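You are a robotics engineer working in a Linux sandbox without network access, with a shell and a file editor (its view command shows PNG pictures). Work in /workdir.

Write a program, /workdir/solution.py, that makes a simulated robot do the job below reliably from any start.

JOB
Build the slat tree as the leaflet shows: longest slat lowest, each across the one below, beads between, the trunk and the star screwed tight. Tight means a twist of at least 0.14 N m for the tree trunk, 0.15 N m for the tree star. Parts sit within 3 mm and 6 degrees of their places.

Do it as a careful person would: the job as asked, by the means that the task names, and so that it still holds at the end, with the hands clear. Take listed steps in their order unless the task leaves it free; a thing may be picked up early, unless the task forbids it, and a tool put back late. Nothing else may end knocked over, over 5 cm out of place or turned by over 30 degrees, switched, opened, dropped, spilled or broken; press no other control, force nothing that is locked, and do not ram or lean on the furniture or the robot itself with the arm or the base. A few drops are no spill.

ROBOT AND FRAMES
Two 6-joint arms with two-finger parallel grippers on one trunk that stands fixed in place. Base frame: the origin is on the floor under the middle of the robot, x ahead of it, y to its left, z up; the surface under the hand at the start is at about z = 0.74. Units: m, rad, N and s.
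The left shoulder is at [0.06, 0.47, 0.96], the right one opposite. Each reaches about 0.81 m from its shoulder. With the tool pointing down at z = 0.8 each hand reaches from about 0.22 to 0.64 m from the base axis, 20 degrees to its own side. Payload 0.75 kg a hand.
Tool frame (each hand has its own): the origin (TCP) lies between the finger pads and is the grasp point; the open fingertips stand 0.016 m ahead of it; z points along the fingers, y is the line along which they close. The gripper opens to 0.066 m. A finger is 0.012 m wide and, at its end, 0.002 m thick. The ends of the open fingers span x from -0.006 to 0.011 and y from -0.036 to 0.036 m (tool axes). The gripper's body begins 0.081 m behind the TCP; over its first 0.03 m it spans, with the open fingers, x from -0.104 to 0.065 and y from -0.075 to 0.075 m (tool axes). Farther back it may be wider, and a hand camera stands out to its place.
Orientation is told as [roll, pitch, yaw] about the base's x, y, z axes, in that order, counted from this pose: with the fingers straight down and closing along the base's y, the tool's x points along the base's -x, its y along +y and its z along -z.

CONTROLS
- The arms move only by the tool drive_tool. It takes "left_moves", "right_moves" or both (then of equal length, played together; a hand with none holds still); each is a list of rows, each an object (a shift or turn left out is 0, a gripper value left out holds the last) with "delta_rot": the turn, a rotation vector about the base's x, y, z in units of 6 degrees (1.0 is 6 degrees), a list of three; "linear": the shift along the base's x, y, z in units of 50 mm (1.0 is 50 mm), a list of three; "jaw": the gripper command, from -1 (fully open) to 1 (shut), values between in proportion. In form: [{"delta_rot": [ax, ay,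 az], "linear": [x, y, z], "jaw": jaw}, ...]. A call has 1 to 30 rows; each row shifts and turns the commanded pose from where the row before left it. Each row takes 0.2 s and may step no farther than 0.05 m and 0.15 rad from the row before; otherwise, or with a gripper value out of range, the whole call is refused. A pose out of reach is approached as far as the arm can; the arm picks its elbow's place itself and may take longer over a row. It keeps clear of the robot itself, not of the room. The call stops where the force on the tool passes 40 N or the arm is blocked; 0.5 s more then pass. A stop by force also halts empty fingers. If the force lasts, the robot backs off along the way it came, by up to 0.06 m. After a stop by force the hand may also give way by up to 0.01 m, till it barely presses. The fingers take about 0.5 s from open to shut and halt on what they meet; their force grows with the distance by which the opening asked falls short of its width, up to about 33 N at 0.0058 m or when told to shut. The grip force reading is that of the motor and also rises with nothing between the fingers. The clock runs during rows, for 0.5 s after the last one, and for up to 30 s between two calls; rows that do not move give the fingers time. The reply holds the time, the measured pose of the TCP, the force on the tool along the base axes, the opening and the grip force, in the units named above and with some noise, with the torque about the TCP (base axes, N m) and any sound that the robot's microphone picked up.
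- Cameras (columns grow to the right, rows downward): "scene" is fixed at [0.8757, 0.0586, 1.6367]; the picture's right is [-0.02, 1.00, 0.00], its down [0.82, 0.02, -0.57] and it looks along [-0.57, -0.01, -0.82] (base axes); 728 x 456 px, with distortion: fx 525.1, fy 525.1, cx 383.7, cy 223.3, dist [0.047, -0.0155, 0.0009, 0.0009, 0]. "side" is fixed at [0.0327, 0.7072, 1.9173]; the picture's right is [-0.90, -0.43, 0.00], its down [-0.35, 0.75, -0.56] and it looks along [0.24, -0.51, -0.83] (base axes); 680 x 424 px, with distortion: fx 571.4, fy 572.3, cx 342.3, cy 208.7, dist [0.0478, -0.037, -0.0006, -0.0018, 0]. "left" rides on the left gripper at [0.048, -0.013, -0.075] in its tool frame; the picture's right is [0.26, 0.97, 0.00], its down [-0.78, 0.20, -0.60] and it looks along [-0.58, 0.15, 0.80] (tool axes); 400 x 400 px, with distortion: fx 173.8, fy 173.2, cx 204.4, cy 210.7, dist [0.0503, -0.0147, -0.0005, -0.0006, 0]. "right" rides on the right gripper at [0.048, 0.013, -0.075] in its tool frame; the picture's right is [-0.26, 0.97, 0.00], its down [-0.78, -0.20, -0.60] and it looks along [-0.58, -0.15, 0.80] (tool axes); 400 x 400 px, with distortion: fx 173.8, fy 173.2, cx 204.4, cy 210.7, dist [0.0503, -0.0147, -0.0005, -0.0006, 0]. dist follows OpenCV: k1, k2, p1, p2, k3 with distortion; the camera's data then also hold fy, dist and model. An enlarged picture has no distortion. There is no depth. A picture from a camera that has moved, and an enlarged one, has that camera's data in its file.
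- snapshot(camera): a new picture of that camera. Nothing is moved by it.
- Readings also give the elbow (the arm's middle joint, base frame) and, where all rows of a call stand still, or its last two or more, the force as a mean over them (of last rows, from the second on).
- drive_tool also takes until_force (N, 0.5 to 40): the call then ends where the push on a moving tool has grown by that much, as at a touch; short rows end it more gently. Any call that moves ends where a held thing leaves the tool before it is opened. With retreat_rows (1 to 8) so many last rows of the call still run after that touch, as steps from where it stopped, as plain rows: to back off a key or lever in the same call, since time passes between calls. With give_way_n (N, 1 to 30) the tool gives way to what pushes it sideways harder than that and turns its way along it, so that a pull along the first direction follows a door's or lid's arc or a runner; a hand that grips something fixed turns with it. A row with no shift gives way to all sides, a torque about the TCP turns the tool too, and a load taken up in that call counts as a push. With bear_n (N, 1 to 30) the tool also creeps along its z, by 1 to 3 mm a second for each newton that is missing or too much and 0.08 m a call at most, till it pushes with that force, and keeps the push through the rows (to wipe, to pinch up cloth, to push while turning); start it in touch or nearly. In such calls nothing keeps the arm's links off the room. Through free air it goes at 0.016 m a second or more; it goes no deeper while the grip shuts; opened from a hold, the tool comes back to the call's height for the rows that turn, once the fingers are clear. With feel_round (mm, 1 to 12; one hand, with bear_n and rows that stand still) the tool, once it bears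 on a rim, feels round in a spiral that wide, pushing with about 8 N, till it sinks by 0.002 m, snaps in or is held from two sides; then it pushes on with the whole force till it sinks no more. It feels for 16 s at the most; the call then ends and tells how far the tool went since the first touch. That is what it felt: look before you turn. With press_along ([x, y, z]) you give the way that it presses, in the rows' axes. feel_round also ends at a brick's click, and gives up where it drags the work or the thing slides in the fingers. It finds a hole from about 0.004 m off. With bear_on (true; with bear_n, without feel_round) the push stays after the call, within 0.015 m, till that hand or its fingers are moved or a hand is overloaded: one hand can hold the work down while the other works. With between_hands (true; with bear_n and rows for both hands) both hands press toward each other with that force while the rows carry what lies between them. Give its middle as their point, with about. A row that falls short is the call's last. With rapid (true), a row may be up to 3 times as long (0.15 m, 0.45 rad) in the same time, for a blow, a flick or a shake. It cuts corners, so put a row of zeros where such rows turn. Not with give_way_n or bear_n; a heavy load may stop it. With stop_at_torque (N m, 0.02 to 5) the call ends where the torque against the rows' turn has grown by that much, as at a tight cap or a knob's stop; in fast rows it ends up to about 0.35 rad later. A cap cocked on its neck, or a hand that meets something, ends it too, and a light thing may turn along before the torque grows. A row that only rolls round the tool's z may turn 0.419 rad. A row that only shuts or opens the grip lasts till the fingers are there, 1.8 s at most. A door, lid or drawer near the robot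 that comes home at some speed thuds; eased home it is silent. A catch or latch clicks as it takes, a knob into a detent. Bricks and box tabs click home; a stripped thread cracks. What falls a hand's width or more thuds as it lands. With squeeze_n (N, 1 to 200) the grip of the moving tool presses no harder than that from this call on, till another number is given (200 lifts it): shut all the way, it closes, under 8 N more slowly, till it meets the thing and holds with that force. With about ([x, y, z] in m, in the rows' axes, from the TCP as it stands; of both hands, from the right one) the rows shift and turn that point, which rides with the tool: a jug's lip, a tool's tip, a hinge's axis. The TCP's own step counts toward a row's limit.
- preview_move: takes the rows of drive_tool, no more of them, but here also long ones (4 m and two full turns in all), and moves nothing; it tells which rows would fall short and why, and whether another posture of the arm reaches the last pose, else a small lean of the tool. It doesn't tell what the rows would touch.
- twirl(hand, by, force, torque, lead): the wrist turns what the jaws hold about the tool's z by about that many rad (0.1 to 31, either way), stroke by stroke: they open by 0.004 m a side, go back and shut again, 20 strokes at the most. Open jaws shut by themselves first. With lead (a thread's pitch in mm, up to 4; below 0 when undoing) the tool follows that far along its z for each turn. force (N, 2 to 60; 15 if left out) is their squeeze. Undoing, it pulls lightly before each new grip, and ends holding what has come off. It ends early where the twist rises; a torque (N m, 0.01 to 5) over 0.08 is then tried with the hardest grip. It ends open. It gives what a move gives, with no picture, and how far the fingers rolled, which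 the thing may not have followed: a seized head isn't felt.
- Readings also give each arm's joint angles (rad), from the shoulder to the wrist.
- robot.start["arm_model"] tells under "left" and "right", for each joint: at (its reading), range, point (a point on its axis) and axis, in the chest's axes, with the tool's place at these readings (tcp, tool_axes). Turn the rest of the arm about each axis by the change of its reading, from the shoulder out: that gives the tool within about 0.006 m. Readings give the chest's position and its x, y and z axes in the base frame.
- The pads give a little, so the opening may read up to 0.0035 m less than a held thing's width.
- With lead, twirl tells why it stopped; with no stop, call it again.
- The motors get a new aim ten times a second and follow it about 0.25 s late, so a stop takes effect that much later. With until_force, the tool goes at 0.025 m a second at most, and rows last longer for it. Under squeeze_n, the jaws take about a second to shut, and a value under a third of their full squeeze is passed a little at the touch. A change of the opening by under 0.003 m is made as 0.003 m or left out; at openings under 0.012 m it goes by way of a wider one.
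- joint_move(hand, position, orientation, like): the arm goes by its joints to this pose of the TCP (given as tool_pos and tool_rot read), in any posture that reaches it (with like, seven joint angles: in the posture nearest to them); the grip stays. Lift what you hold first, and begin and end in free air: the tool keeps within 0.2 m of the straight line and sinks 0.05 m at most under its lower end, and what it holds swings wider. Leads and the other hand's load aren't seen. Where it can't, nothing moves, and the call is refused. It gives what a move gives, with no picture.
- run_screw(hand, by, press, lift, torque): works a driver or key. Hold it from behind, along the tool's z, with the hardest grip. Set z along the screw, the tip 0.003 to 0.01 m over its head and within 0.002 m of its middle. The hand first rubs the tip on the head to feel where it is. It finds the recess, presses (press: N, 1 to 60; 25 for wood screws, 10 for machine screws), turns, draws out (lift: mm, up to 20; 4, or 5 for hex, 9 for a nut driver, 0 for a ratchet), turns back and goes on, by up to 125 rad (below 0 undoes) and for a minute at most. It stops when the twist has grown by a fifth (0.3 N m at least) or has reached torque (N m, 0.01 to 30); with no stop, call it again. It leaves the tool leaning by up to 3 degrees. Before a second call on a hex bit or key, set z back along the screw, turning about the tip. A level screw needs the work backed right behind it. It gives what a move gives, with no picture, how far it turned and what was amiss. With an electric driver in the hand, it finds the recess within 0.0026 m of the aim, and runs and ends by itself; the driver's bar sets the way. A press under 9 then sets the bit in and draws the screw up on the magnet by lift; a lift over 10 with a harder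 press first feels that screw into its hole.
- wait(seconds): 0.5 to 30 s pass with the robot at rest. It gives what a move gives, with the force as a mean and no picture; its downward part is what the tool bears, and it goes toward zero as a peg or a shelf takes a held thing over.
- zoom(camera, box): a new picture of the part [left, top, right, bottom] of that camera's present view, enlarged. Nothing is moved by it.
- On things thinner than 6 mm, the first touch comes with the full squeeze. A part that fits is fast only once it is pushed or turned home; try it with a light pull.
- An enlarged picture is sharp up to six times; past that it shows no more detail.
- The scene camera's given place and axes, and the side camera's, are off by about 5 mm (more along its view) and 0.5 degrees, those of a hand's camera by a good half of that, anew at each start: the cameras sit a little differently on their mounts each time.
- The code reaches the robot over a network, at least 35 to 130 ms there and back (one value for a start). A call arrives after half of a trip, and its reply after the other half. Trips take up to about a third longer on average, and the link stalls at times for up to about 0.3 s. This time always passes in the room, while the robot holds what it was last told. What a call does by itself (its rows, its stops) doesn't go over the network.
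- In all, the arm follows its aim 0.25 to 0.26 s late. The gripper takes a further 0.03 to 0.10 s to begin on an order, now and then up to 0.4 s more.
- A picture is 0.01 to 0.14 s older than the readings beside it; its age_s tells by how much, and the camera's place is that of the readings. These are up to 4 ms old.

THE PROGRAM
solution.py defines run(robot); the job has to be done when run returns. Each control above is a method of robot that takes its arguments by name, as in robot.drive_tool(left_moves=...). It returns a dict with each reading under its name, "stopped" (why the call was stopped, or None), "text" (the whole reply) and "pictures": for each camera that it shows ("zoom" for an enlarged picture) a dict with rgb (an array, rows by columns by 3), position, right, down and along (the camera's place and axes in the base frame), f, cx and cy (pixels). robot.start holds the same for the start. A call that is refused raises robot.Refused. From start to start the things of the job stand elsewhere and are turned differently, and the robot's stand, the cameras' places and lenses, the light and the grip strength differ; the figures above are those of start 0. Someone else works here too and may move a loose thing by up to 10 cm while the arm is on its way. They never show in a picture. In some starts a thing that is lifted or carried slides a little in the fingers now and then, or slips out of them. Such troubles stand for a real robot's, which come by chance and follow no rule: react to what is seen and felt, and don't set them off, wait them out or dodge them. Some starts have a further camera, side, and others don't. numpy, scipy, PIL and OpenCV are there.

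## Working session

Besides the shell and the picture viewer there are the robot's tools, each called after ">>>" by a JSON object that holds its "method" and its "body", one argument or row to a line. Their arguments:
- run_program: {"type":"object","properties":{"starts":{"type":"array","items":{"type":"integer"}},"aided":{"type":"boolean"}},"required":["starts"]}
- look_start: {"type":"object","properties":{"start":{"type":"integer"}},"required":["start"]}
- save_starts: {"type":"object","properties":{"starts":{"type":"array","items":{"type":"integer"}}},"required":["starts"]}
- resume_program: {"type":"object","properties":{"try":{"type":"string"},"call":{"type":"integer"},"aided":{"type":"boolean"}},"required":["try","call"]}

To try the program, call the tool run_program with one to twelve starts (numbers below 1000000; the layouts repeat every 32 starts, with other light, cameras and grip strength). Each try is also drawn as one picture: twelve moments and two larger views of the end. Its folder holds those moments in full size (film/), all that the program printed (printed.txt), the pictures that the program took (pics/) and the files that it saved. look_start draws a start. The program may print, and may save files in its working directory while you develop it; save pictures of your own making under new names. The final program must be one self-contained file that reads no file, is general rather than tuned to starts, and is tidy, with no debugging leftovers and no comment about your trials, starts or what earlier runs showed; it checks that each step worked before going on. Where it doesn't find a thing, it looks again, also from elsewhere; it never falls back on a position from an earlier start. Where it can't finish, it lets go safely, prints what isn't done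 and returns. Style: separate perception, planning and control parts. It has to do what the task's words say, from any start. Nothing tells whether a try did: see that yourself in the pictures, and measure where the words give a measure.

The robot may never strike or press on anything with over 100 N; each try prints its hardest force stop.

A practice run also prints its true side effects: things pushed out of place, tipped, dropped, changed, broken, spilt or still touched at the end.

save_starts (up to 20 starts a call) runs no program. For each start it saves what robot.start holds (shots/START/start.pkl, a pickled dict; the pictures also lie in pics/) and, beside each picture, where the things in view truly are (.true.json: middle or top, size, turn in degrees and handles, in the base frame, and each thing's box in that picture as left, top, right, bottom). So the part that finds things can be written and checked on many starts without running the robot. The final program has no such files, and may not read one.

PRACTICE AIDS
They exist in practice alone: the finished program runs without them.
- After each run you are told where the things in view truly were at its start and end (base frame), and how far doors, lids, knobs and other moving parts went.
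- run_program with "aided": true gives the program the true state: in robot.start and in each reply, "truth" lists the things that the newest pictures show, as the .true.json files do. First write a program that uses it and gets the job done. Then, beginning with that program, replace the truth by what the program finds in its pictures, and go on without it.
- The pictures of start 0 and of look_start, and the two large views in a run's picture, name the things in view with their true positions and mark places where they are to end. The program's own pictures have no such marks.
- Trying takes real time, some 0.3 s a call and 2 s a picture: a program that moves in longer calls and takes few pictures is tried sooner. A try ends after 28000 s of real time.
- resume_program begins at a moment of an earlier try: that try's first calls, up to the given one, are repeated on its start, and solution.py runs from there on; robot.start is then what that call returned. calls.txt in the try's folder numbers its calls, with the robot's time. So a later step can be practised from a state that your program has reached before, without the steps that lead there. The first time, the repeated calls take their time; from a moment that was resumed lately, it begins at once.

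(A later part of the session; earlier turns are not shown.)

```bash
cd /workdir; cat src/32_filter* src/34_hand*
```

```text
# ======================================================================================
# Perception, 2: the filter
# ======================================================================================


def spread(flat=0.0, yaw=0.0, rise=0.0, tilt=0.0):
    """Standard deviations of a twist; flat and rise in mm, yaw and tilt in degrees."""
    return np.array([flat * MM, flat * MM, rise * MM, tilt * DEG, tilt * DEG, yaw * DEG])


class Trace:
    """The visible part of one piece's outline in one view, and where the picture has it."""

    def __init__(self, thing, piece, points, normals):
        self.thing, self.piece, self.points, self.normals = thing, piece, points, normals
        self.targets = self.found = self.reach = None

    def linearise(self, view, camera_twists):
        """Pixels of the points, and how they move along their normals with the filter's errors."""
        points = carry(self.thing.pose(), self.points)
        slopes = np.einsum('ni,nij->nj', self.normals, view.slopes(points))
        twists = self.thing.twists(camera_twists.shape[1]) - camera_twists
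        return view.pixels(points), np.c_[slopes, np.cross(points, slopes)], twists

    def misses(self, view):
        return ((view.pixels(carry(self.thing.pose(), self.points)) - self.targets) * self.normals).sum(1)


class Sighting:
    """How much of a thing's outline a view should show, and which share of that it does."""

    def __init__(self, points=0, matched=0):
        self.points, self.share = points, matched / max(points, 1)
        self.seen = points >= 8 and self.share >= 0.6
        self.missing = points >= 8 and not self.seen


class Filter:
    """An iterated Kalman filter over the poses of all frames, measured by outline edges."""

    def __init__(self):
        self.nodes, self.things, self.hands = [], [], []
        self.covariance = np.zeros((0, 0))
        self.random = np.random.default_rng(0)

    def allot(self, deviations):
        size = len(self.covariance)
        self.covariance = np.pad(self.covariance, (0, len(deviations)))
        columns = np.arange(size, size + len(deviations))
        self.covariance[columns, columns] = np.square(deviations)
        return columns

    def enter(self, node):
        self.nodes.append(node)
        if isinstance(node, Thing):
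            self.things.append(node)
        return node

    def forget(self, thing):
        self.nodes.remove(thing)
        self.things.remove(thing)
        first, count = thing.columns[0], len(thing.columns)
        self.covariance = np.delete(np.delete(self.covariance, thing.columns, 0), thing.columns, 1)
        for node in self.nodes:
            if node.columns[0] > first:
                node.columns = node.columns - count

    def family(self, thing):
        """A thing and all that rides on it."""
        return [thing] + [member for child in self.things if child.parent is thing for member in self.family(child)]

    def loosen(self, node, deviations):
        self.covariance[node.columns, node.columns] += np.square(deviations)

    def reset(self, node, local, parent, deviations):
        """Puts a frame somewhere anew, with no memory of what was known about it."""
        node.local, node.parent = local, parent
        self.covariance[node.columns] = 0
        self.covariance[:, node.columns] = 0
        self.loosen(node, deviations)

    def attach(self, thing, parent, deviations):
        """Lets a thing ride with another frame from now on, keeping what is known of its pose."""
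        size, pose = len(self.covariance), thing.pose()
        twists = thing.twists(size) - (0 if parent is None else parent.twists(size))
        change = np.eye(size)
        change[thing.columns] = adjoint(inverse(pose)) @ twists
        self.covariance = change @ self.covariance @ change.T
        thing.local, thing.parent = (pose if parent is None else inverse(parent.pose()) @ pose), parent
        self.loosen(thing, deviations)

    def sight(self, thing, camera, deviations):
        """Takes a thing's place as read off a picture, so that it shares that camera's errors."""
        size, pose = len(self.covariance), thing.pose()
        ray, twists = pose[:3, 3] - camera.place(), camera.twists(size)
        moves = twists[:3] + np.cross(twists[3:].T, pose[:3, 3]).T
        moves -= np.outer(ray / ray[2], moves[2])
        change = np.eye(size)
        change[thing.columns] = np.vstack([pose[:3, :3].T @ moves, np.outer(pose[2, :3], twists[5])])
        self.covariance = change @ self.covariance @ change.T
        self.loosen(thing, deviations)

    def doubt(self, node, other, point):
        """Covariance of the shift of one frame against another at a point."""
        size = len(self.covariance)
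        twists = node.twists(size) - (0 if other is None else other.twists(size))
        moves = twists[:3] + np.cross(twists[3:].T, point).T
        return moves @ self.covariance @ moves.T

    def apply(self, values, error):
        for node, value in zip(self.nodes, values):
            node.assign(value, error[node.columns])

    def hidden(self, view, points, paints, owners):
        """Which points lie behind something, or before their own colour. Owners are (thing, piece) and rows."""
        eye, result = view.camera.place(), np.zeros(len(points), bool)
        for thing in self.things + [finger for hand in self.hands for finger in hand.fingers]:
            pose, margin = thing.pose(), (1.5 if thing.kind == 'finger' else 0.7) * MM
            gaps = ray_gaps(eye, points, carry(pose, [solid.middle for solid in thing.solids]))[0]
            for solid, gap in zip(thing.solids, gaps.T):
                near = (gap < solid.radius + 2 * margin) & ~result
                for owner, piece, rows in owners:
                    if owner is thing and (piece is solid or not isinstance(piece, Solid)):
                        near[rows] = False
                rows = np.flatnonzero(near)
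                if len(rows):
                    enters, leaves = ray_spans(eye, points[rows], pose, solid, margin)
                    behind = (paints[rows] == solid.paint) & (solid.paint != 'stone')
                    result[rows[(enters < leaves) & (leaves > 0) & ((enters < 1) | behind)]] = True
        return result | self.behind_arms(view.camera, points)

    def behind_arms(self, camera, points):
        result = np.zeros(len(points), bool)
        for hand in self.hands:
            if camera.parent is not hand.tool:
                balls = hand.body_balls(hand.arm.read)
                gaps, along = ray_gaps(camera.place(), points, balls[:, :3])
                result |= ((gaps < balls[:, 3]) & (along < 1)).any(1)
        return result

    def shows(self, view, thing, points, paint=''):
        """Which of some points on or beside a thing are open to view."""
        hidden = self.hidden(view, points, np.full(len(points), paint), [(thing, None, slice(None))])
        return view.lens.shows(view.pixels(points), 2) & ~hidden

    def traces(self, view, things):
        """The parts of the things' outlines that a view should show."""
        traces = [Trace(thing, piece, *outline(view, thing, piece))
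                  for thing in things for piece in thing.shape if piece.paint]
        traces = [trace for trace in traces if len(trace.points)]
        if not traces:
            return []
        ends = np.cumsum([len(trace.points) for trace in traces])
        owners = [(trace.thing, trace.piece, slice(end - len(trace.points), end)) for trace, end in zip(traces, ends)]
        points = np.concatenate([carry(trace.thing.pose(), trace.points) for trace in traces])
        paints = np.concatenate([np.full(len(trace.points), trace.piece.paint) for trace in traces])
        keep = ~self.hidden(view, points, paints, owners)
        for trace, (_, _, rows) in zip(traces, owners):
            trace.points, trace.normals = trace.points[keep[rows]], trace.normals[keep[rows]]
        return [trace for trace in traces if len(trace.points) >= 3]

    def search(self, view, things):
        """The error, among many likely ones, that lays the outlines best on the picture's colours."""
        size = len(self.covariance)
        traces = [trace for trace in self.traces(view, things) if trace.piece.paint in View.TINTS]
        if not traces:
            return np.zeros(size)
        camera_twists, probes = view.camera.twists(size), []
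        for trace in traces:
            every = max(1, len(trace.points) // 14)
            points = carry(trace.thing.pose(), trace.points[::every])
            slopes = view.slopes(points)
            moves = np.concatenate([slopes, np.cross(points[:, None], slopes)], -1)
            pixels = view.pixels(points)
            probes.append((trace, pixels, trace.normals[::every], moves, trace.thing.twists(size) - camera_twists))
        values, vectors = np.linalg.eigh(self.covariance)
        root = vectors * np.sqrt(np.maximum(values, 0))
        modes = np.concatenate([(moves @ (twists @ root)).reshape(-1, size) for *_, moves, twists in probes])
        _, sizes, directions = np.linalg.svd(modes, full_matrices=False)
        sizes = sizes / np.sqrt(len(modes) / 2)
        count = min(int((sizes > 1.0).sum()), 8)
        if count == 0 or sizes[0] < 2:
            return np.zeros(size)
        basis, best, width = root @ directions[:count].T, np.zeros(count), 1.3
        for _ in range(4):
            blur = float(np.clip(0.2 * width * sizes[0], 1.0, 12.0))
            maps = {paint: cv2.GaussianBlur(view.maps[paint], (0, 0), blur) for paint in {t.piece.paint for t in traces}}
            tries = best + width * self.random.standard_normal((900, count))
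            tries[0], tries[1] = best, 0
            score = -0.1 * (tries ** 2).sum(1)
            for trace, pixels, normals, moves, twists in probes:
                moved = pixels + np.einsum('nij,sj->sni', moves @ (twists @ basis), tries)
                image = maps[trace.piece.paint]
                contrast = sample(image, moved - blur * normals) - sample(image, moved + 1.5 * blur * normals)
                score += contrast.sum(1)
            best, width = tries[score.argmax()], 0.45 * width
        return basis @ best

    def fit(self, view, things, start):
        """Moves the estimate to the picture's edges. Gives the new covariance and the sightings."""
        size, values = len(self.covariance), [node.value() for node in self.nodes]
        error, covariance = start, self.covariance
        for step in range(6):
            self.apply(values, error)
            traces, camera_twists = self.traces(view, things), view.camera.twists(size)
            for trace in traces:
                pixels, rows, twists = trace.linearise(view, camera_twists)
                deviation = np.sqrt(np.maximum(((rows @ (twists @ covariance @ twists.T)) * rows).sum(1), 0))
                trace.reach = np.clip(2.5 * deviation + max(2.0, 5 - step), 0, 10 + view.lens.focal[0] / 40)
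                offset, trace.found = view.find_edges(trace.piece.paint, pixels, trace.normals, trace.reach)
                trace.targets = pixels + trace.normals * offset[:, None]
            for _ in range(2):
                information, pull = self.normal_equations(view, traces, max(0.0, 1 - step / 4))
                covariance = np.linalg.solve(np.eye(size) + self.covariance @ information, self.covariance)
                error = covariance @ (information @ error - pull)
                self.apply(values, error)
        counts = {thing: np.zeros(2) for thing in things}
        for trace in traces:
            if trace.piece.paint != 'hole':
                close = np.abs(trace.misses(view)) < 1.2 + 1.2 * self.pixel_noise(view, trace)
                counts[trace.thing] += len(close), (close & trace.found).sum()
        return (covariance + covariance.T) / 2, {thing: Sighting(*count) for thing, count in counts.items()}

    @staticmethod
    def pixel_noise(view, trace):
        """An edge's error in pixels: the picture's own, and the model's tenth of a millimetre."""
        distance = norm(carry(trace.thing.pose(), trace.points.mean(0)) - view.camera.place())
        faint = 1.0 if trace.piece.paint in ('green', 'red', 'yellow', 'black') else 2.0
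        return faint * np.hypot(0.35, 0.1 * MM * view.lens.focal[0] / distance)

    def normal_equations(self, view, traces, caution):
        size = len(self.covariance)
        information, pull, camera_twists = np.zeros((size, size)), np.zeros(size), view.camera.twists(size)
        for trace in traces:
            if trace.found.sum() < 3:
                continue
            pixels, rows, twists = trace.linearise(view, camera_twists)
            misses = ((pixels - trace.targets) * trace.normals).sum(1)
            noise = self.pixel_noise(view, trace)
            scale = 1.5 * noise + caution * 0.5 * trace.reach
            weights = trace.found / (1 + (misses / scale) ** 2) ** 2 / (noise + caution * 0.25 * trace.reach) ** 2
            weights *= min(0.5, 20 / len(weights))
            # An outline may also look evenly too thick or too thin; that is estimated and dropped.
            total, leverage = weights.sum() + 1 / noise ** 2, weights @ rows
            information += twists.T @ (rows.T @ (rows * weights[:, None]) - np.outer(leverage, leverage) / total) @ twists
            pull += twists.T @ (rows.T @ (weights * misses) - leverage * (weights @ misses) / total)
        return information, pull

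    def trial(self, view, thing):
        """How well a thing could be fitted to a view, and its pose then. Changes nothing."""
        values, still = [node.value() for node in self.nodes], np.zeros(len(self.covariance))
        sighting, local = self.fit(view, [thing], still)[1][thing], thing.local
        self.apply(values, still)
        return sighting, local

    def update(self, view, things):
        """Takes in a view. Things that it doesn't show where they should be have no say."""
        values, still = [node.value() for node in self.nodes], np.zeros(len(self.covariance))
        sightings, things = {}, list(things)
        while things:
            covariance, found = self.fit(view, things, self.search(view, things))
            sightings.update(found)
            doubtful = [thing for thing in things if found[thing].points and found[thing].share < 0.6]
            if not doubtful:
                self.covariance = covariance
                break
            self.apply(values, still)
            worst = min(found[thing].share for thing in doubtful)
            things = [thing for thing in things if thing not in doubtful or found[thing].share > max(0.4, worst)]
        return sightings


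class HandModel:
    """What is known of one hand: the arm's errors, the tool, its camera and its fingers."""

    PLAY = spread(0.5, 0.15, 0.5, 0.15)     # what the arm's model leaves unexplained

    def __init__(self, world, name, start):
        chest = frame(start['chest position'], np.array(start['chest axes'], float).T)
        model = start['arm_model'][name]
        self.world, self.name, self.gap = world, name, FULL_GAP
        self.side = 1 if name == 'left' else -1
        self.chain = Chain(model, chest)
        self.arm = world.enter(ArmNode(world.allot(ArmNode.SPREAD), self.chain))
        self.tool = world.enter(Node(world.allot(self.PLAY), np.eye(4), self.arm))
        self.fingers = [Thing('finger', finger_shape(side), None, np.eye(4), self.tool) for side in (-1, 1)]
        self.reading = None
        self.take_reply(start)
        picture = start['pictures'][name]
        mount = inverse(self.reading) @ given_pose(picture)
        self.camera = world.enter(Camera(name, world.allot(spread(2.5, 0.4, 3.5, 0.4)), mount, self.tool, picture))

    def take_reply(self, reply):
        axes = Rotation.from_euler('xyz', reply[self.name + '_tool_rot']).as_matrix() @ POINTING_DOWN
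        self.take_reading(frame(reply[self.name + '_tool_pos'], axes))
        self.gap = reply[self.name + '_finger_gap']
        for side, finger in zip((-1, 1), self.fingers):
            finger.local = frame((0, side * self.gap / 2, 0))

    def take_reading(self, reading):
        """The farther the tool has gone, the less is left of what was learnt about its play."""
        if self.reading is not None:
            step = inverse(self.reading) @ reading
            way = max(0.0, norm(step[:3, 3]) + 0.15 * norm(turn_vector(step[:3, :3])) - 0.7 * MM)
            kept, columns = np.exp(-way / 0.12), self.tool.columns
            play = self.tool.local
            self.tool.local = frame(kept * play[:3, 3], turn(kept * turn_vector(play[:3, :3])))
            self.world.covariance[columns] *= kept
            self.world.covariance[:, columns] *= kept
            self.world.loosen(self.tool, self.PLAY * np.sqrt(1 - kept ** 2))
        self.reading, self.arm.read = reading, self.chain.joints(reading)

    def body_balls(self, q):
        """Balls (x, y, z, radius) that fill the arm and the hand without its fingers."""
        elbow, wrist, _, _ = self.chain.links(q)
        share = np.linspace(0, 1, 7)[:, None]
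        links = np.vstack([self.chain.shoulder + share * (elbow - self.chain.shoulder), elbow + share * (wrist - elbow)])
        return np.vstack([np.c_[links, np.full(len(links), 45 * MM)], carry_balls(self.arm.true_pose(q), PALM_BALLS)])

    def pose(self):
        return self.tool.pose()

    def joints_for(self, pose):
        return self.arm.joints_for(pose @ inverse(self.tool.local))

    def azimuth(self, point):
        return float(np.arctan2(point[1] - self.chain.shoulder[1], point[0] - self.chain.shoulder[0]))

    def distance(self, point):
        return norm((point - self.chain.shoulder)[:2])

    def load(self):
        return next((thing for thing in self.world.things if thing.parent is self.tool), None)

    def other(self):
        return next(hand for hand in self.world.hands if hand is not self)
```

```bash
cd /workdir; cat src/36_scene* src/40_space*
```

```text
# ======================================================================================
# Perception, 3: finding the kit's parts
# ======================================================================================

SHAPES = {'bead': bead_shape, 'base': base_shape, 'trunk': trunk_shape, 'star': star_shape, 'holder': holder_shape}
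ZONE = np.array([[0.13, -0.42], [0.80, 0.42]])      # the part of the room that is searched
ON_TABLE = spread(3, 5, 0.1, 0.05)
IN_POCKET = spread(1.5, 15, 0.3, 0.7)


class Blob:
    """A patch of one colour, laid on a level: its middle, length, width and direction."""

    def __init__(self, view, contour, z):
        pixels = contour[:, 0].astype(float)
        middle, sides, angle = cv2.minAreaRect(view.on_level(pixels, z)[:, :2].astype(np.float32) / MM)
        self.middle = np.array(middle) * MM
        ray = np.r_[self.middle, z] - view.camera.place()
        self.pixel = norm(ray) / view.lens.focal[0]
        self.length, self.width = max(sides) * MM + self.pixel, min(sides) * MM + self.pixel
        self.yaw = angle * DEG + (np.pi / 2 if sides[1] > sides[0] else 0)
        self.smear = ray[:2] / max(-ray[2], 0.01)     # how far a unit of height is thrown along the level
        self.whole = view.lens.shows(pixels, 2).all()

    def smear_along(self, yaw):
        return abs(self.smear @ [np.cos(yaw), np.sin(yaw)])


def blobs(view, mask, z):
    contours = cv2.findContours(mask.astype(np.uint8), cv2.RETR_EXTERNAL, cv2.CHAIN_APPROX_SIMPLE)[0]
    found = [Blob(view, contour, z) for contour in contours if len(contour) >= 3]
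    return [blob for blob in found if blob.whole and norm(blob.smear) < 2
            and (blob.middle > ZONE[0]).all() and (blob.middle < ZONE[1]).all()]


def resting(place, yaw=0.0, rise=0.0):
    return frame((place[0], place[1], TABLE_Z + rise), turn_z(yaw))


def slat_guesses(view, free):
    for blob in blobs(view, (view.maps['green'] > 0.45) & free, TABLE_Z + SLAT_HEIGHT / 2):
        length = blob.length - 0.7 * SLAT_HEIGHT * blob.smear_along(blob.yaw)
        width = blob.width - SLAT_HEIGHT * blob.smear_along(blob.yaw + np.pi / 2)
        if abs(width - SLAT_WIDTH) < 9 * MM:
            yield [(resting(blob.middle, blob.yaw), ON_TABLE, size) for size in SLAT_LENGTHS
                   if abs(size - 4 * MM - length) < 8 * MM + 0.06 * size]


def bead_guesses(view, free):
    for blob in blobs(view, (view.maps['red'] > 0.5) & free, TABLE_Z + BEAD_HEIGHT / 2):
        if 12 * MM < blob.width < 27 * MM and 16 * MM < blob.length < (27 + 18 * norm(blob.smear)) * MM:
            yield [(resting(blob.middle), ON_TABLE, 0)]


def base_guesses(view, free):
    """The stone has no colour of its own, so each brass speck is tried as its stud."""
    red, green, blue = np.moveaxis(np.log(view.smooth + 6), -1, 0)
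    brass = np.where(red > green - 0.02, np.minimum(green - blue, 3 * (2 * green - red - blue) + 0.2), 0)
    for blob in blobs(view, (brass > 0.2) & free, TABLE_Z + (BASE_HEIGHT + STUD_TOP) / 2):
        if 3 * MM < blob.width < 13 * MM and blob.length < (14 + 15 * norm(blob.smear)) * MM:
            around = np.r_[blob.middle, TABLE_Z + BASE_HEIGHT] + rings([(35 * MM, 0)], 16)
            if view.paint('stone', view.pixels(around)).mean() > 0.5:
                yield [(resting(blob.middle), ON_TABLE, 0)]


def holder_guesses(view, free):
    """The trunk and the star cut the board's picture, so it is sought as a rectangle, not as a patch."""
    step = 4 * MM
    grid = np.stack(np.meshgrid(*[np.arange(*ends, step) for ends in ZONE.T], indexing='ij'), -1)
    pixels = view.pixels(np.dstack([grid, np.full(grid.shape[:2], TABLE_Z + 10 * MM)]))
    wood = view.paint('wood', pixels) * view.lens.shows(pixels) * sample(free.astype(np.float32), pixels)
    offsets, yaws = np.stack(np.meshgrid(*[np.arange(-26, 27) * step] * 2, indexing='ij'), -1), np.arange(0, np.pi, 6 * DEG)
    scores = []
    for yaw in yaws:
        outside = (np.abs(offsets @ turn_z(yaw)[:2, :2]) - [75 * MM, 30 * MM]).max(-1)
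        core, ring = outside < 0, (outside > 8 * MM) & (outside < 22 * MM)
        scores.append(cv2.filter2D(wood, -1, (core / core.sum() - 2 * ring / ring.sum()).astype(np.float32)))
    k, i, j = np.unravel_index(np.argmax(scores), np.shape(scores))
    if scores[k][i, j] > 0.25:
        yield [(resting(grid[i, j], yaws[k]), spread(5, 5, 0.1, 0.05), 0)]


class Scene:
    """What is known of the room, and the means to learn more from the cameras."""

    def __init__(self, robot, world):
        self.robot, self.world, self.footprints, self.clutter = robot, world, {}, np.zeros((0, 4))
        self.cameras = {hand.name: hand.camera for hand in world.hands}
        self.fixed = [name for name in robot.start['pictures'] if name not in self.cameras]
        for name in self.fixed:
            picture = robot.start['pictures'][name]
            self.cameras[name] = world.enter(Camera(name, world.allot(spread(5, 0.5, 8, 0.5)), given_pose(picture), None, picture))

    def marks(self):
        """Points of the table on which parts have lain; with too few, also a patch under the hands."""
        marks = list(self.footprints.values())
        return np.vstack(marks if len(marks) > 3 else marks + [[(0.35, -0.2), (0.35, 0.2), (0.42, 0)]])

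    def all(self, kind):
        return [thing for thing in self.world.things if thing.kind == kind]

    def loose(self, kind, length=0.0):
        """The things of a kind that lie about, the best confirmed first."""
        return sorted((thing for thing in self.all(kind) if thing.length == length and thing.parent is None),
                      key=lambda thing: -thing.credit)

    def view(self, name, picture):
        for hand in self.world.hands:
            if hand.name == name:
                hand.take_reading(given_pose(picture) @ inverse(hand.camera.given))
        return View(self.cameras[name], picture)

    def snapshot(self, name):
        return self.view(name, self.robot.snapshot(camera=name)['pictures'][name])

    def close_up(self, name, point, radius):
        """An enlarged view of a ball, or None where that camera doesn't face it."""
        camera = self.cameras[name]
        seen = carry(inverse(camera.pose()), point)
        middle = camera.lens.pixels(seen)
        if seen[2] < 0.03 or not camera.lens.shows(middle, 8):
            return None
        half = max(radius * camera.lens.focal[0] * norm(seen) / seen[2] ** 2, camera.lens.size.max() / 16)
        box = np.clip([middle - half, middle + half], 0, camera.lens.size).ravel()
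        return self.view(name, self.robot.zoom(camera=name, box=box.tolist())['pictures']['zoom'])

    def study(self, view):
        """Fits what is known to a view and tells how well each thing showed."""
        for thing in self.world.things:
            self.world.loosen(thing, spread(0.05, 0.03))
        sightings = self.world.update(view, self.world.things)
        for thing, sighting in sightings.items():
            if thing.kind == 'slat' and sighting.seen and self.slat_ends(view, thing) < 0:
                sighting.seen, sighting.missing = False, True
        return sightings

    def measure(self, view, slacks):
        """Studies a view for some things; one that isn't where it was gets more slack and a second try."""
        sightings = self.study(view) if view else {}
        for thing, slack in slacks.items():
            if thing in sightings and sightings[thing].missing:
                covariance = self.world.covariance.copy()
                self.world.loosen(thing, slack)
                sightings.update(self.world.update(view, self.world.family(thing)))
                if not any(sightings[member].seen for member in self.world.family(thing)):
                    self.world.covariance = covariance
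        return {thing for thing, sighting in sightings.items() if sighting.seen}

    def watch(self, name, point, radius, slacks):
        """As measure, in an enlarged view, unless the way to that point is barred by an arm."""
        around = point + rings([(radius / 3, -radius / 3), (radius / 3, radius / 3)], 4)
        if self.world.behind_arms(self.cameras[name], around).mean() > 0.5:
            return set()
        return self.measure(self.close_up(name, point, radius), slacks)

    def slat_ends(self, view, slat):
        """-1 where an end isn't where its length says, 1 where both are, 0 where that can't be seen."""
        half = slat.length / 2
        along = np.array([half - 8 * MM, 8 * MM - half, half + 9 * MM, -half - 9 * MM])
        local = np.c_[along, np.zeros(4), np.full(4, SLAT_HEIGHT)]
        eye = carry(inverse(slat.pose()), view.camera.place())
        local[2:, 2] *= np.sign(along[2:]) * (along[2:] - eye[0]) > 0
        points = carry(slat.pose(), local)
        shown = self.world.shows(view, slat, points, 'green')
        wrong = (view.paint('green', view.pixels(points)) > 0.4) != [True, True, False, False]
        return -1 if (wrong & shown).any() else int(shown.all())

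    def take_stock(self, view):
        """Drops loose things that a view doesn't bear out, and adds those that it shows anew."""
        sightings = self.study(view)
        for thing, sighting in sightings.items():
            thing.credit = min(thing.credit + sighting.seen, 3) - 2 * sighting.missing
            if sighting.seen:
                thing.witnesses.add(view.camera)
                if len(thing.witnesses) > 1 and thing.parent is None:
                    self.footprints[thing] = thing.balls()[:, :2]
            if thing.credit <= 0 and thing.parent is None and len(self.world.family(thing)) == 1:
                self.world.forget(thing)
        free = self.unexplained(view, [thing for thing, sighting in sightings.items() if not sighting.missing])
        for kind, guesses in (('holder', holder_guesses), ('base', base_guesses), ('slat', slat_guesses), ('bead', bead_guesses)):
            if kind in ('slat', 'bead') or not any(thing.credit > 1 for thing in self.all(kind)):
                for options in guesses(view, free):
                    self.adopt(view, kind, options)
                if kind == 'holder':
                    self.search_pockets(view)

    def note_clutter(self, view):
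        """Keeps, as balls on the table, whatever has a colour and is no part of the kit."""
        grid = np.stack(np.meshgrid(*[np.arange(*ends, 8 * MM) for ends in ZONE.T], [TABLE_Z + 8 * MM]), -1).reshape(-1, 3)
        pixels = view.pixels(grid)
        colours = sample(view.smooth, pixels)
        strange = sample(self.unexplained(view, self.world.things).astype(np.float32), pixels) > 0.9
        strange &= view.lens.shows(pixels) & (np.ptp(colours, axis=1) > 0.3 * colours.max(1) + 8)
        self.clutter = np.c_[grid[strange], np.full(strange.sum(), 8 * MM)]

    def search_pockets(self, view):
        for holder in self.loose('holder')[:1]:
            for kind, seat in (('star', STAR_SEAT), ('trunk', TRUNK_SEAT)):
                if not self.all(kind):
                    self.adopt(view, kind, [(holder.pose() @ frame((side * POCKET_OFFSET, 0, seat)), IN_POCKET, 0)
                                            for side in (-1, 1)])

    @staticmethod
    def unexplained(view, things):
        mask = np.ones(view.rgb.shape[:2], np.uint8)
        for thing in things:
            for solid in thing.solids:
                seen = carry(inverse(view.camera.pose()) @ thing.pose(), solid.coarse)
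                if seen[:, 2].min() > 0.02:
                    cv2.fillConvexPoly(mask, cv2.convexHull(view.lens.pixels(seen).round().astype(np.int32)), 0)
        return cv2.erode(mask, np.ones((5, 5), np.uint8)) > 0

    def add(self, view, kind, pose, deviations, length):
        shape = slat_shape(length) if kind == 'slat' else SHAPES[kind]()
        thing = self.world.enter(Thing(kind, shape, self.world.allot(deviations), pose, None, length))
        self.world.sight(thing, view.camera, deviations)
        return thing

    def adopt(self, view, kind, options):
        """Tries guesses at one thing, each a pose, its spread and a length, and keeps the best that fits."""
        best, best_share = None, 0.55 if kind in ('trunk', 'star', 'holder') else 0.7
        for pose, deviations, length in options:
            thing = self.add(view, kind, pose, deviations, length)
            sighting, thing.local = self.world.trial(view, thing)
            if sighting.points >= 12 and sighting.share > best_share and (kind != 'slat' or self.slat_ends(view, thing) > 0):
                best, best_share = (thing.local, deviations, length), sighting.share
            self.world.forget(thing)
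        if best:
            thing = self.add(view, kind, *best)
            thing.witnesses.add(view.camera)
            self.world.update(view, [thing])


# ======================================================================================
# Planning, 1: clearances and routes
# ======================================================================================

DECK = box((-300, -700, 778), (181, 700, 841))    # the robot's own platform
TRAVEL_ROOM = 18 * MM


def strain(q):
    """How awkward a posture is; infinite near a joint's end, the arm's full stretch or a straight wrist."""
    if q[1] > -0.17 or not 0.38 < q[2] < 2.4 or not 0.25 < q[4] < 2.1 or np.abs(q).max() > 2.95:
        return np.inf
    return 2 * max(0, 0.75 - q[2]) + 2 * max(0, 0.6 - q[4]) + 0.25 * abs(q[3]) + 0.08 * abs(q[5])


def level(yaw):
    return np.array([np.cos(yaw), np.sin(yaw), 0.0])


def far_side(marks, y):
    """How far out the table is known to be free; the leaflet may stand a little askew."""
    return (marks[:, 0] - 0.14 * np.abs(y[:, None] - marks[:, 1])).max(1)


class Body:
    """An arm with its fingers at some opening and perhaps a load, as balls."""

    def __init__(self, hand, gap, load=None, grip=None):
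        self.hand, self.load = hand, load
        fingers = np.repeat(FINGER_BALLS + (0, gap / 2, 0, 0), 2, axis=0)
        fingers[::2, 1] *= -1
        self.riders = fingers[::-1]
        if load is not None:
            self.riders = np.vstack([self.riders, carry_balls(grip, balls_of(load.kind, load.length))])

    @classmethod
    def of(cls, hand):
        load = hand.load()
        return cls(hand, hand.gap, load, load and load.local)

    def balls(self, q):
        arm = self.hand.body_balls(q) + (0, 0, 0, 4 * MM)
        return np.vstack([arm, carry_balls(self.hand.arm.true_pose(q), self.riders)])


class Space:
    """The room as one body may use it. Past the farthest parts stands the leaflet, which leans back."""

    def __init__(self, scene, body, spared=(), rivals=None, travelling=False):
        """Fingertips and load may touch the spared things. Rivals are balls of the other arm."""
        self.body, self.hand, self.marks, self.rivals = body, body.hand, scene.marks(), rivals
        self.travelling = travelling
        pieces = [(None, DECK.planes)]
        for thing in scene.world.things:
            if thing is not body.load and thing.parent not in [hand.tool for hand in scene.world.hands]:
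                pieces += [(thing, solid.planes @ inverse(thing.pose())) for solid in thing.solids]
        self.planes = np.concatenate([planes for _, planes in pieces])
        self.starts = np.cumsum([0] + [len(planes) for _, planes in pieces[:-1]])
        count = len(body.balls(self.hand.arm.read))
        self.first_load = count - len(body.riders) + 2 * len(FINGER_BALLS)
        self.spared = np.outer(np.arange(count) >= self.first_load - 20, [thing in spared for thing, _ in pieces])

    def gaps(self, q):
        """Each ball's distance from the nearest obstacle."""
        balls = self.body.balls(q)
        x, y, z, radii = balls.T
        things = np.maximum.reduceat(balls[:, :3] @ self.planes[:, :3].T + self.planes[:, 3], self.starts, axis=1)
        wall = far_side(self.marks, y) + 0.055 + 0.45 * (z - TABLE_Z)
        floor = z - TABLE_Z + (-12 * MM if self.travelling else 8 * MM)
        if not self.travelling:
            floor[self.first_load:] = np.inf
        gaps = np.minimum(np.where(self.spared, np.inf, things).min(1), np.minimum(wall - x, floor))
        if self.rivals is not None:
            gaps = np.minimum(gaps, (cdist(balls[:, :3], self.rivals[:, :3]) - self.rivals[:, 3]).min(1))
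        if self.travelling and self.body.load is not None:     # a load is kept over the table
            k = self.first_load
            gaps[k] = min(gaps[k], x[k] + radii[k] + 2 * TRAVEL_ROOM - self.marks[:, 0].min())
        return gaps - radii

    def costs(self, poses):
        """Costs of a row of tool poses, as far as they are within reach and touch nothing."""
        costs, last = [], None
        for pose in poses:
            q = self.hand.joints_for(pose)
            if strain(q) == np.inf or (last is not None and np.abs(q - last).max() > 0.9):
                break
            room, last = self.gaps(q).min(), q
            if room < 2 * MM:
                break
            costs.append(strain(q) + max(0.0, 1 - room / (10 * MM)))
        return costs

    def cost(self, poses):
        costs = self.costs(poses)
        return max(costs) if len(costs) == len(poses) else np.inf


class Router:
    """Finds a way through free air as straight legs in joint space, by a lazy graph search."""

    LEVERS = np.array([0.6, 0.6, 0.5, 0.25, 0.25, 0.12])

    def __init__(self, scene, hand, goal, room):
        other = hand.other()
        self.hand, self.ends, self.room, self.random = hand, [hand.arm.read, goal], room, scene.world.random
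        self.space = Space(scene, Body.of(hand), rivals=Body.of(other).balls(other.arm.read), travelling=True)
        self.limits = [(self.space.body.balls(q)[:, :3], self.space.gaps(q) - 2 * MM) for q in self.ends]

    def free(self, q):
        """Near either end a ball may have as little room as it has there."""
        centres = self.space.body.balls(q)[:, :3]
        needed = [gaps + 0.1 * (self.room >= TRAVEL_ROOM) * np.linalg.norm(centres - there, axis=1) for there, gaps in self.limits]
        return (self.space.gaps(q) >= np.minimum(np.minimum(*needed), self.room)).all()

    def free_leg(self, a, b):
        count = int(np.abs(b - a) @ self.LEVERS / (15 * MM)) + 2
        return all(self.free(a + (b - a) * k / count) for k in self.random.permutation(np.arange(1, count)))

    def stops(self):
        stops = []
        for q in self.ends:
            pose = self.hand.arm.true_pose(q)
            stops += [self.hand.arm.joints_for(shifted(pose, rise * UP - back * level(q[0])))
                      for rise in (0.05, 0.12, 0.2, 0.28) for back in (0, 0.06, 0.14)]
            stops += [self.hand.arm.joints_for(shifted(pose, 0.012 * UP + 0.08 * level(k * np.pi / 4))) for k in range(8)]
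        for share in self.random.random(80):
            blend = (1 - share) * self.ends[0] + share * self.ends[1]
            stops.append(blend + self.random.normal((0, -0.35, 0.1, 0, 0, 0), (0.3, 0.3, 0.35, 0.5, 0.4, 0.5)))
        return [q for q in stops if strain(q) < np.inf and self.free(q)]

    def route(self):
        """The stops on the way, with the goal, or None."""
        if self.free_leg(*self.ends):
            return self.ends[1:]
        stops, checked = np.array(self.ends + self.stops()), set()
        lengths = cdist(stops * self.LEVERS, stops * self.LEVERS) + 0.1
        lengths[0, 1] = lengths[1, 0] = np.inf
        while True:
            distances, before = dijkstra(lengths, indices=1, return_predecessors=True)
            if distances[0] == np.inf:
                return None
            way = [0]
            while way[-1] != 1:
                way.append(before[way[-1]])
            for a, b in zip(way, way[1:]):
                if (a, b) not in checked and not self.free_leg(stops[a], stops[b]):
                    lengths[a, b] = lengths[b, a] = np.inf
                    break
                checked.add((a, b))
            else:
                return list(stops[way[1:]])
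```

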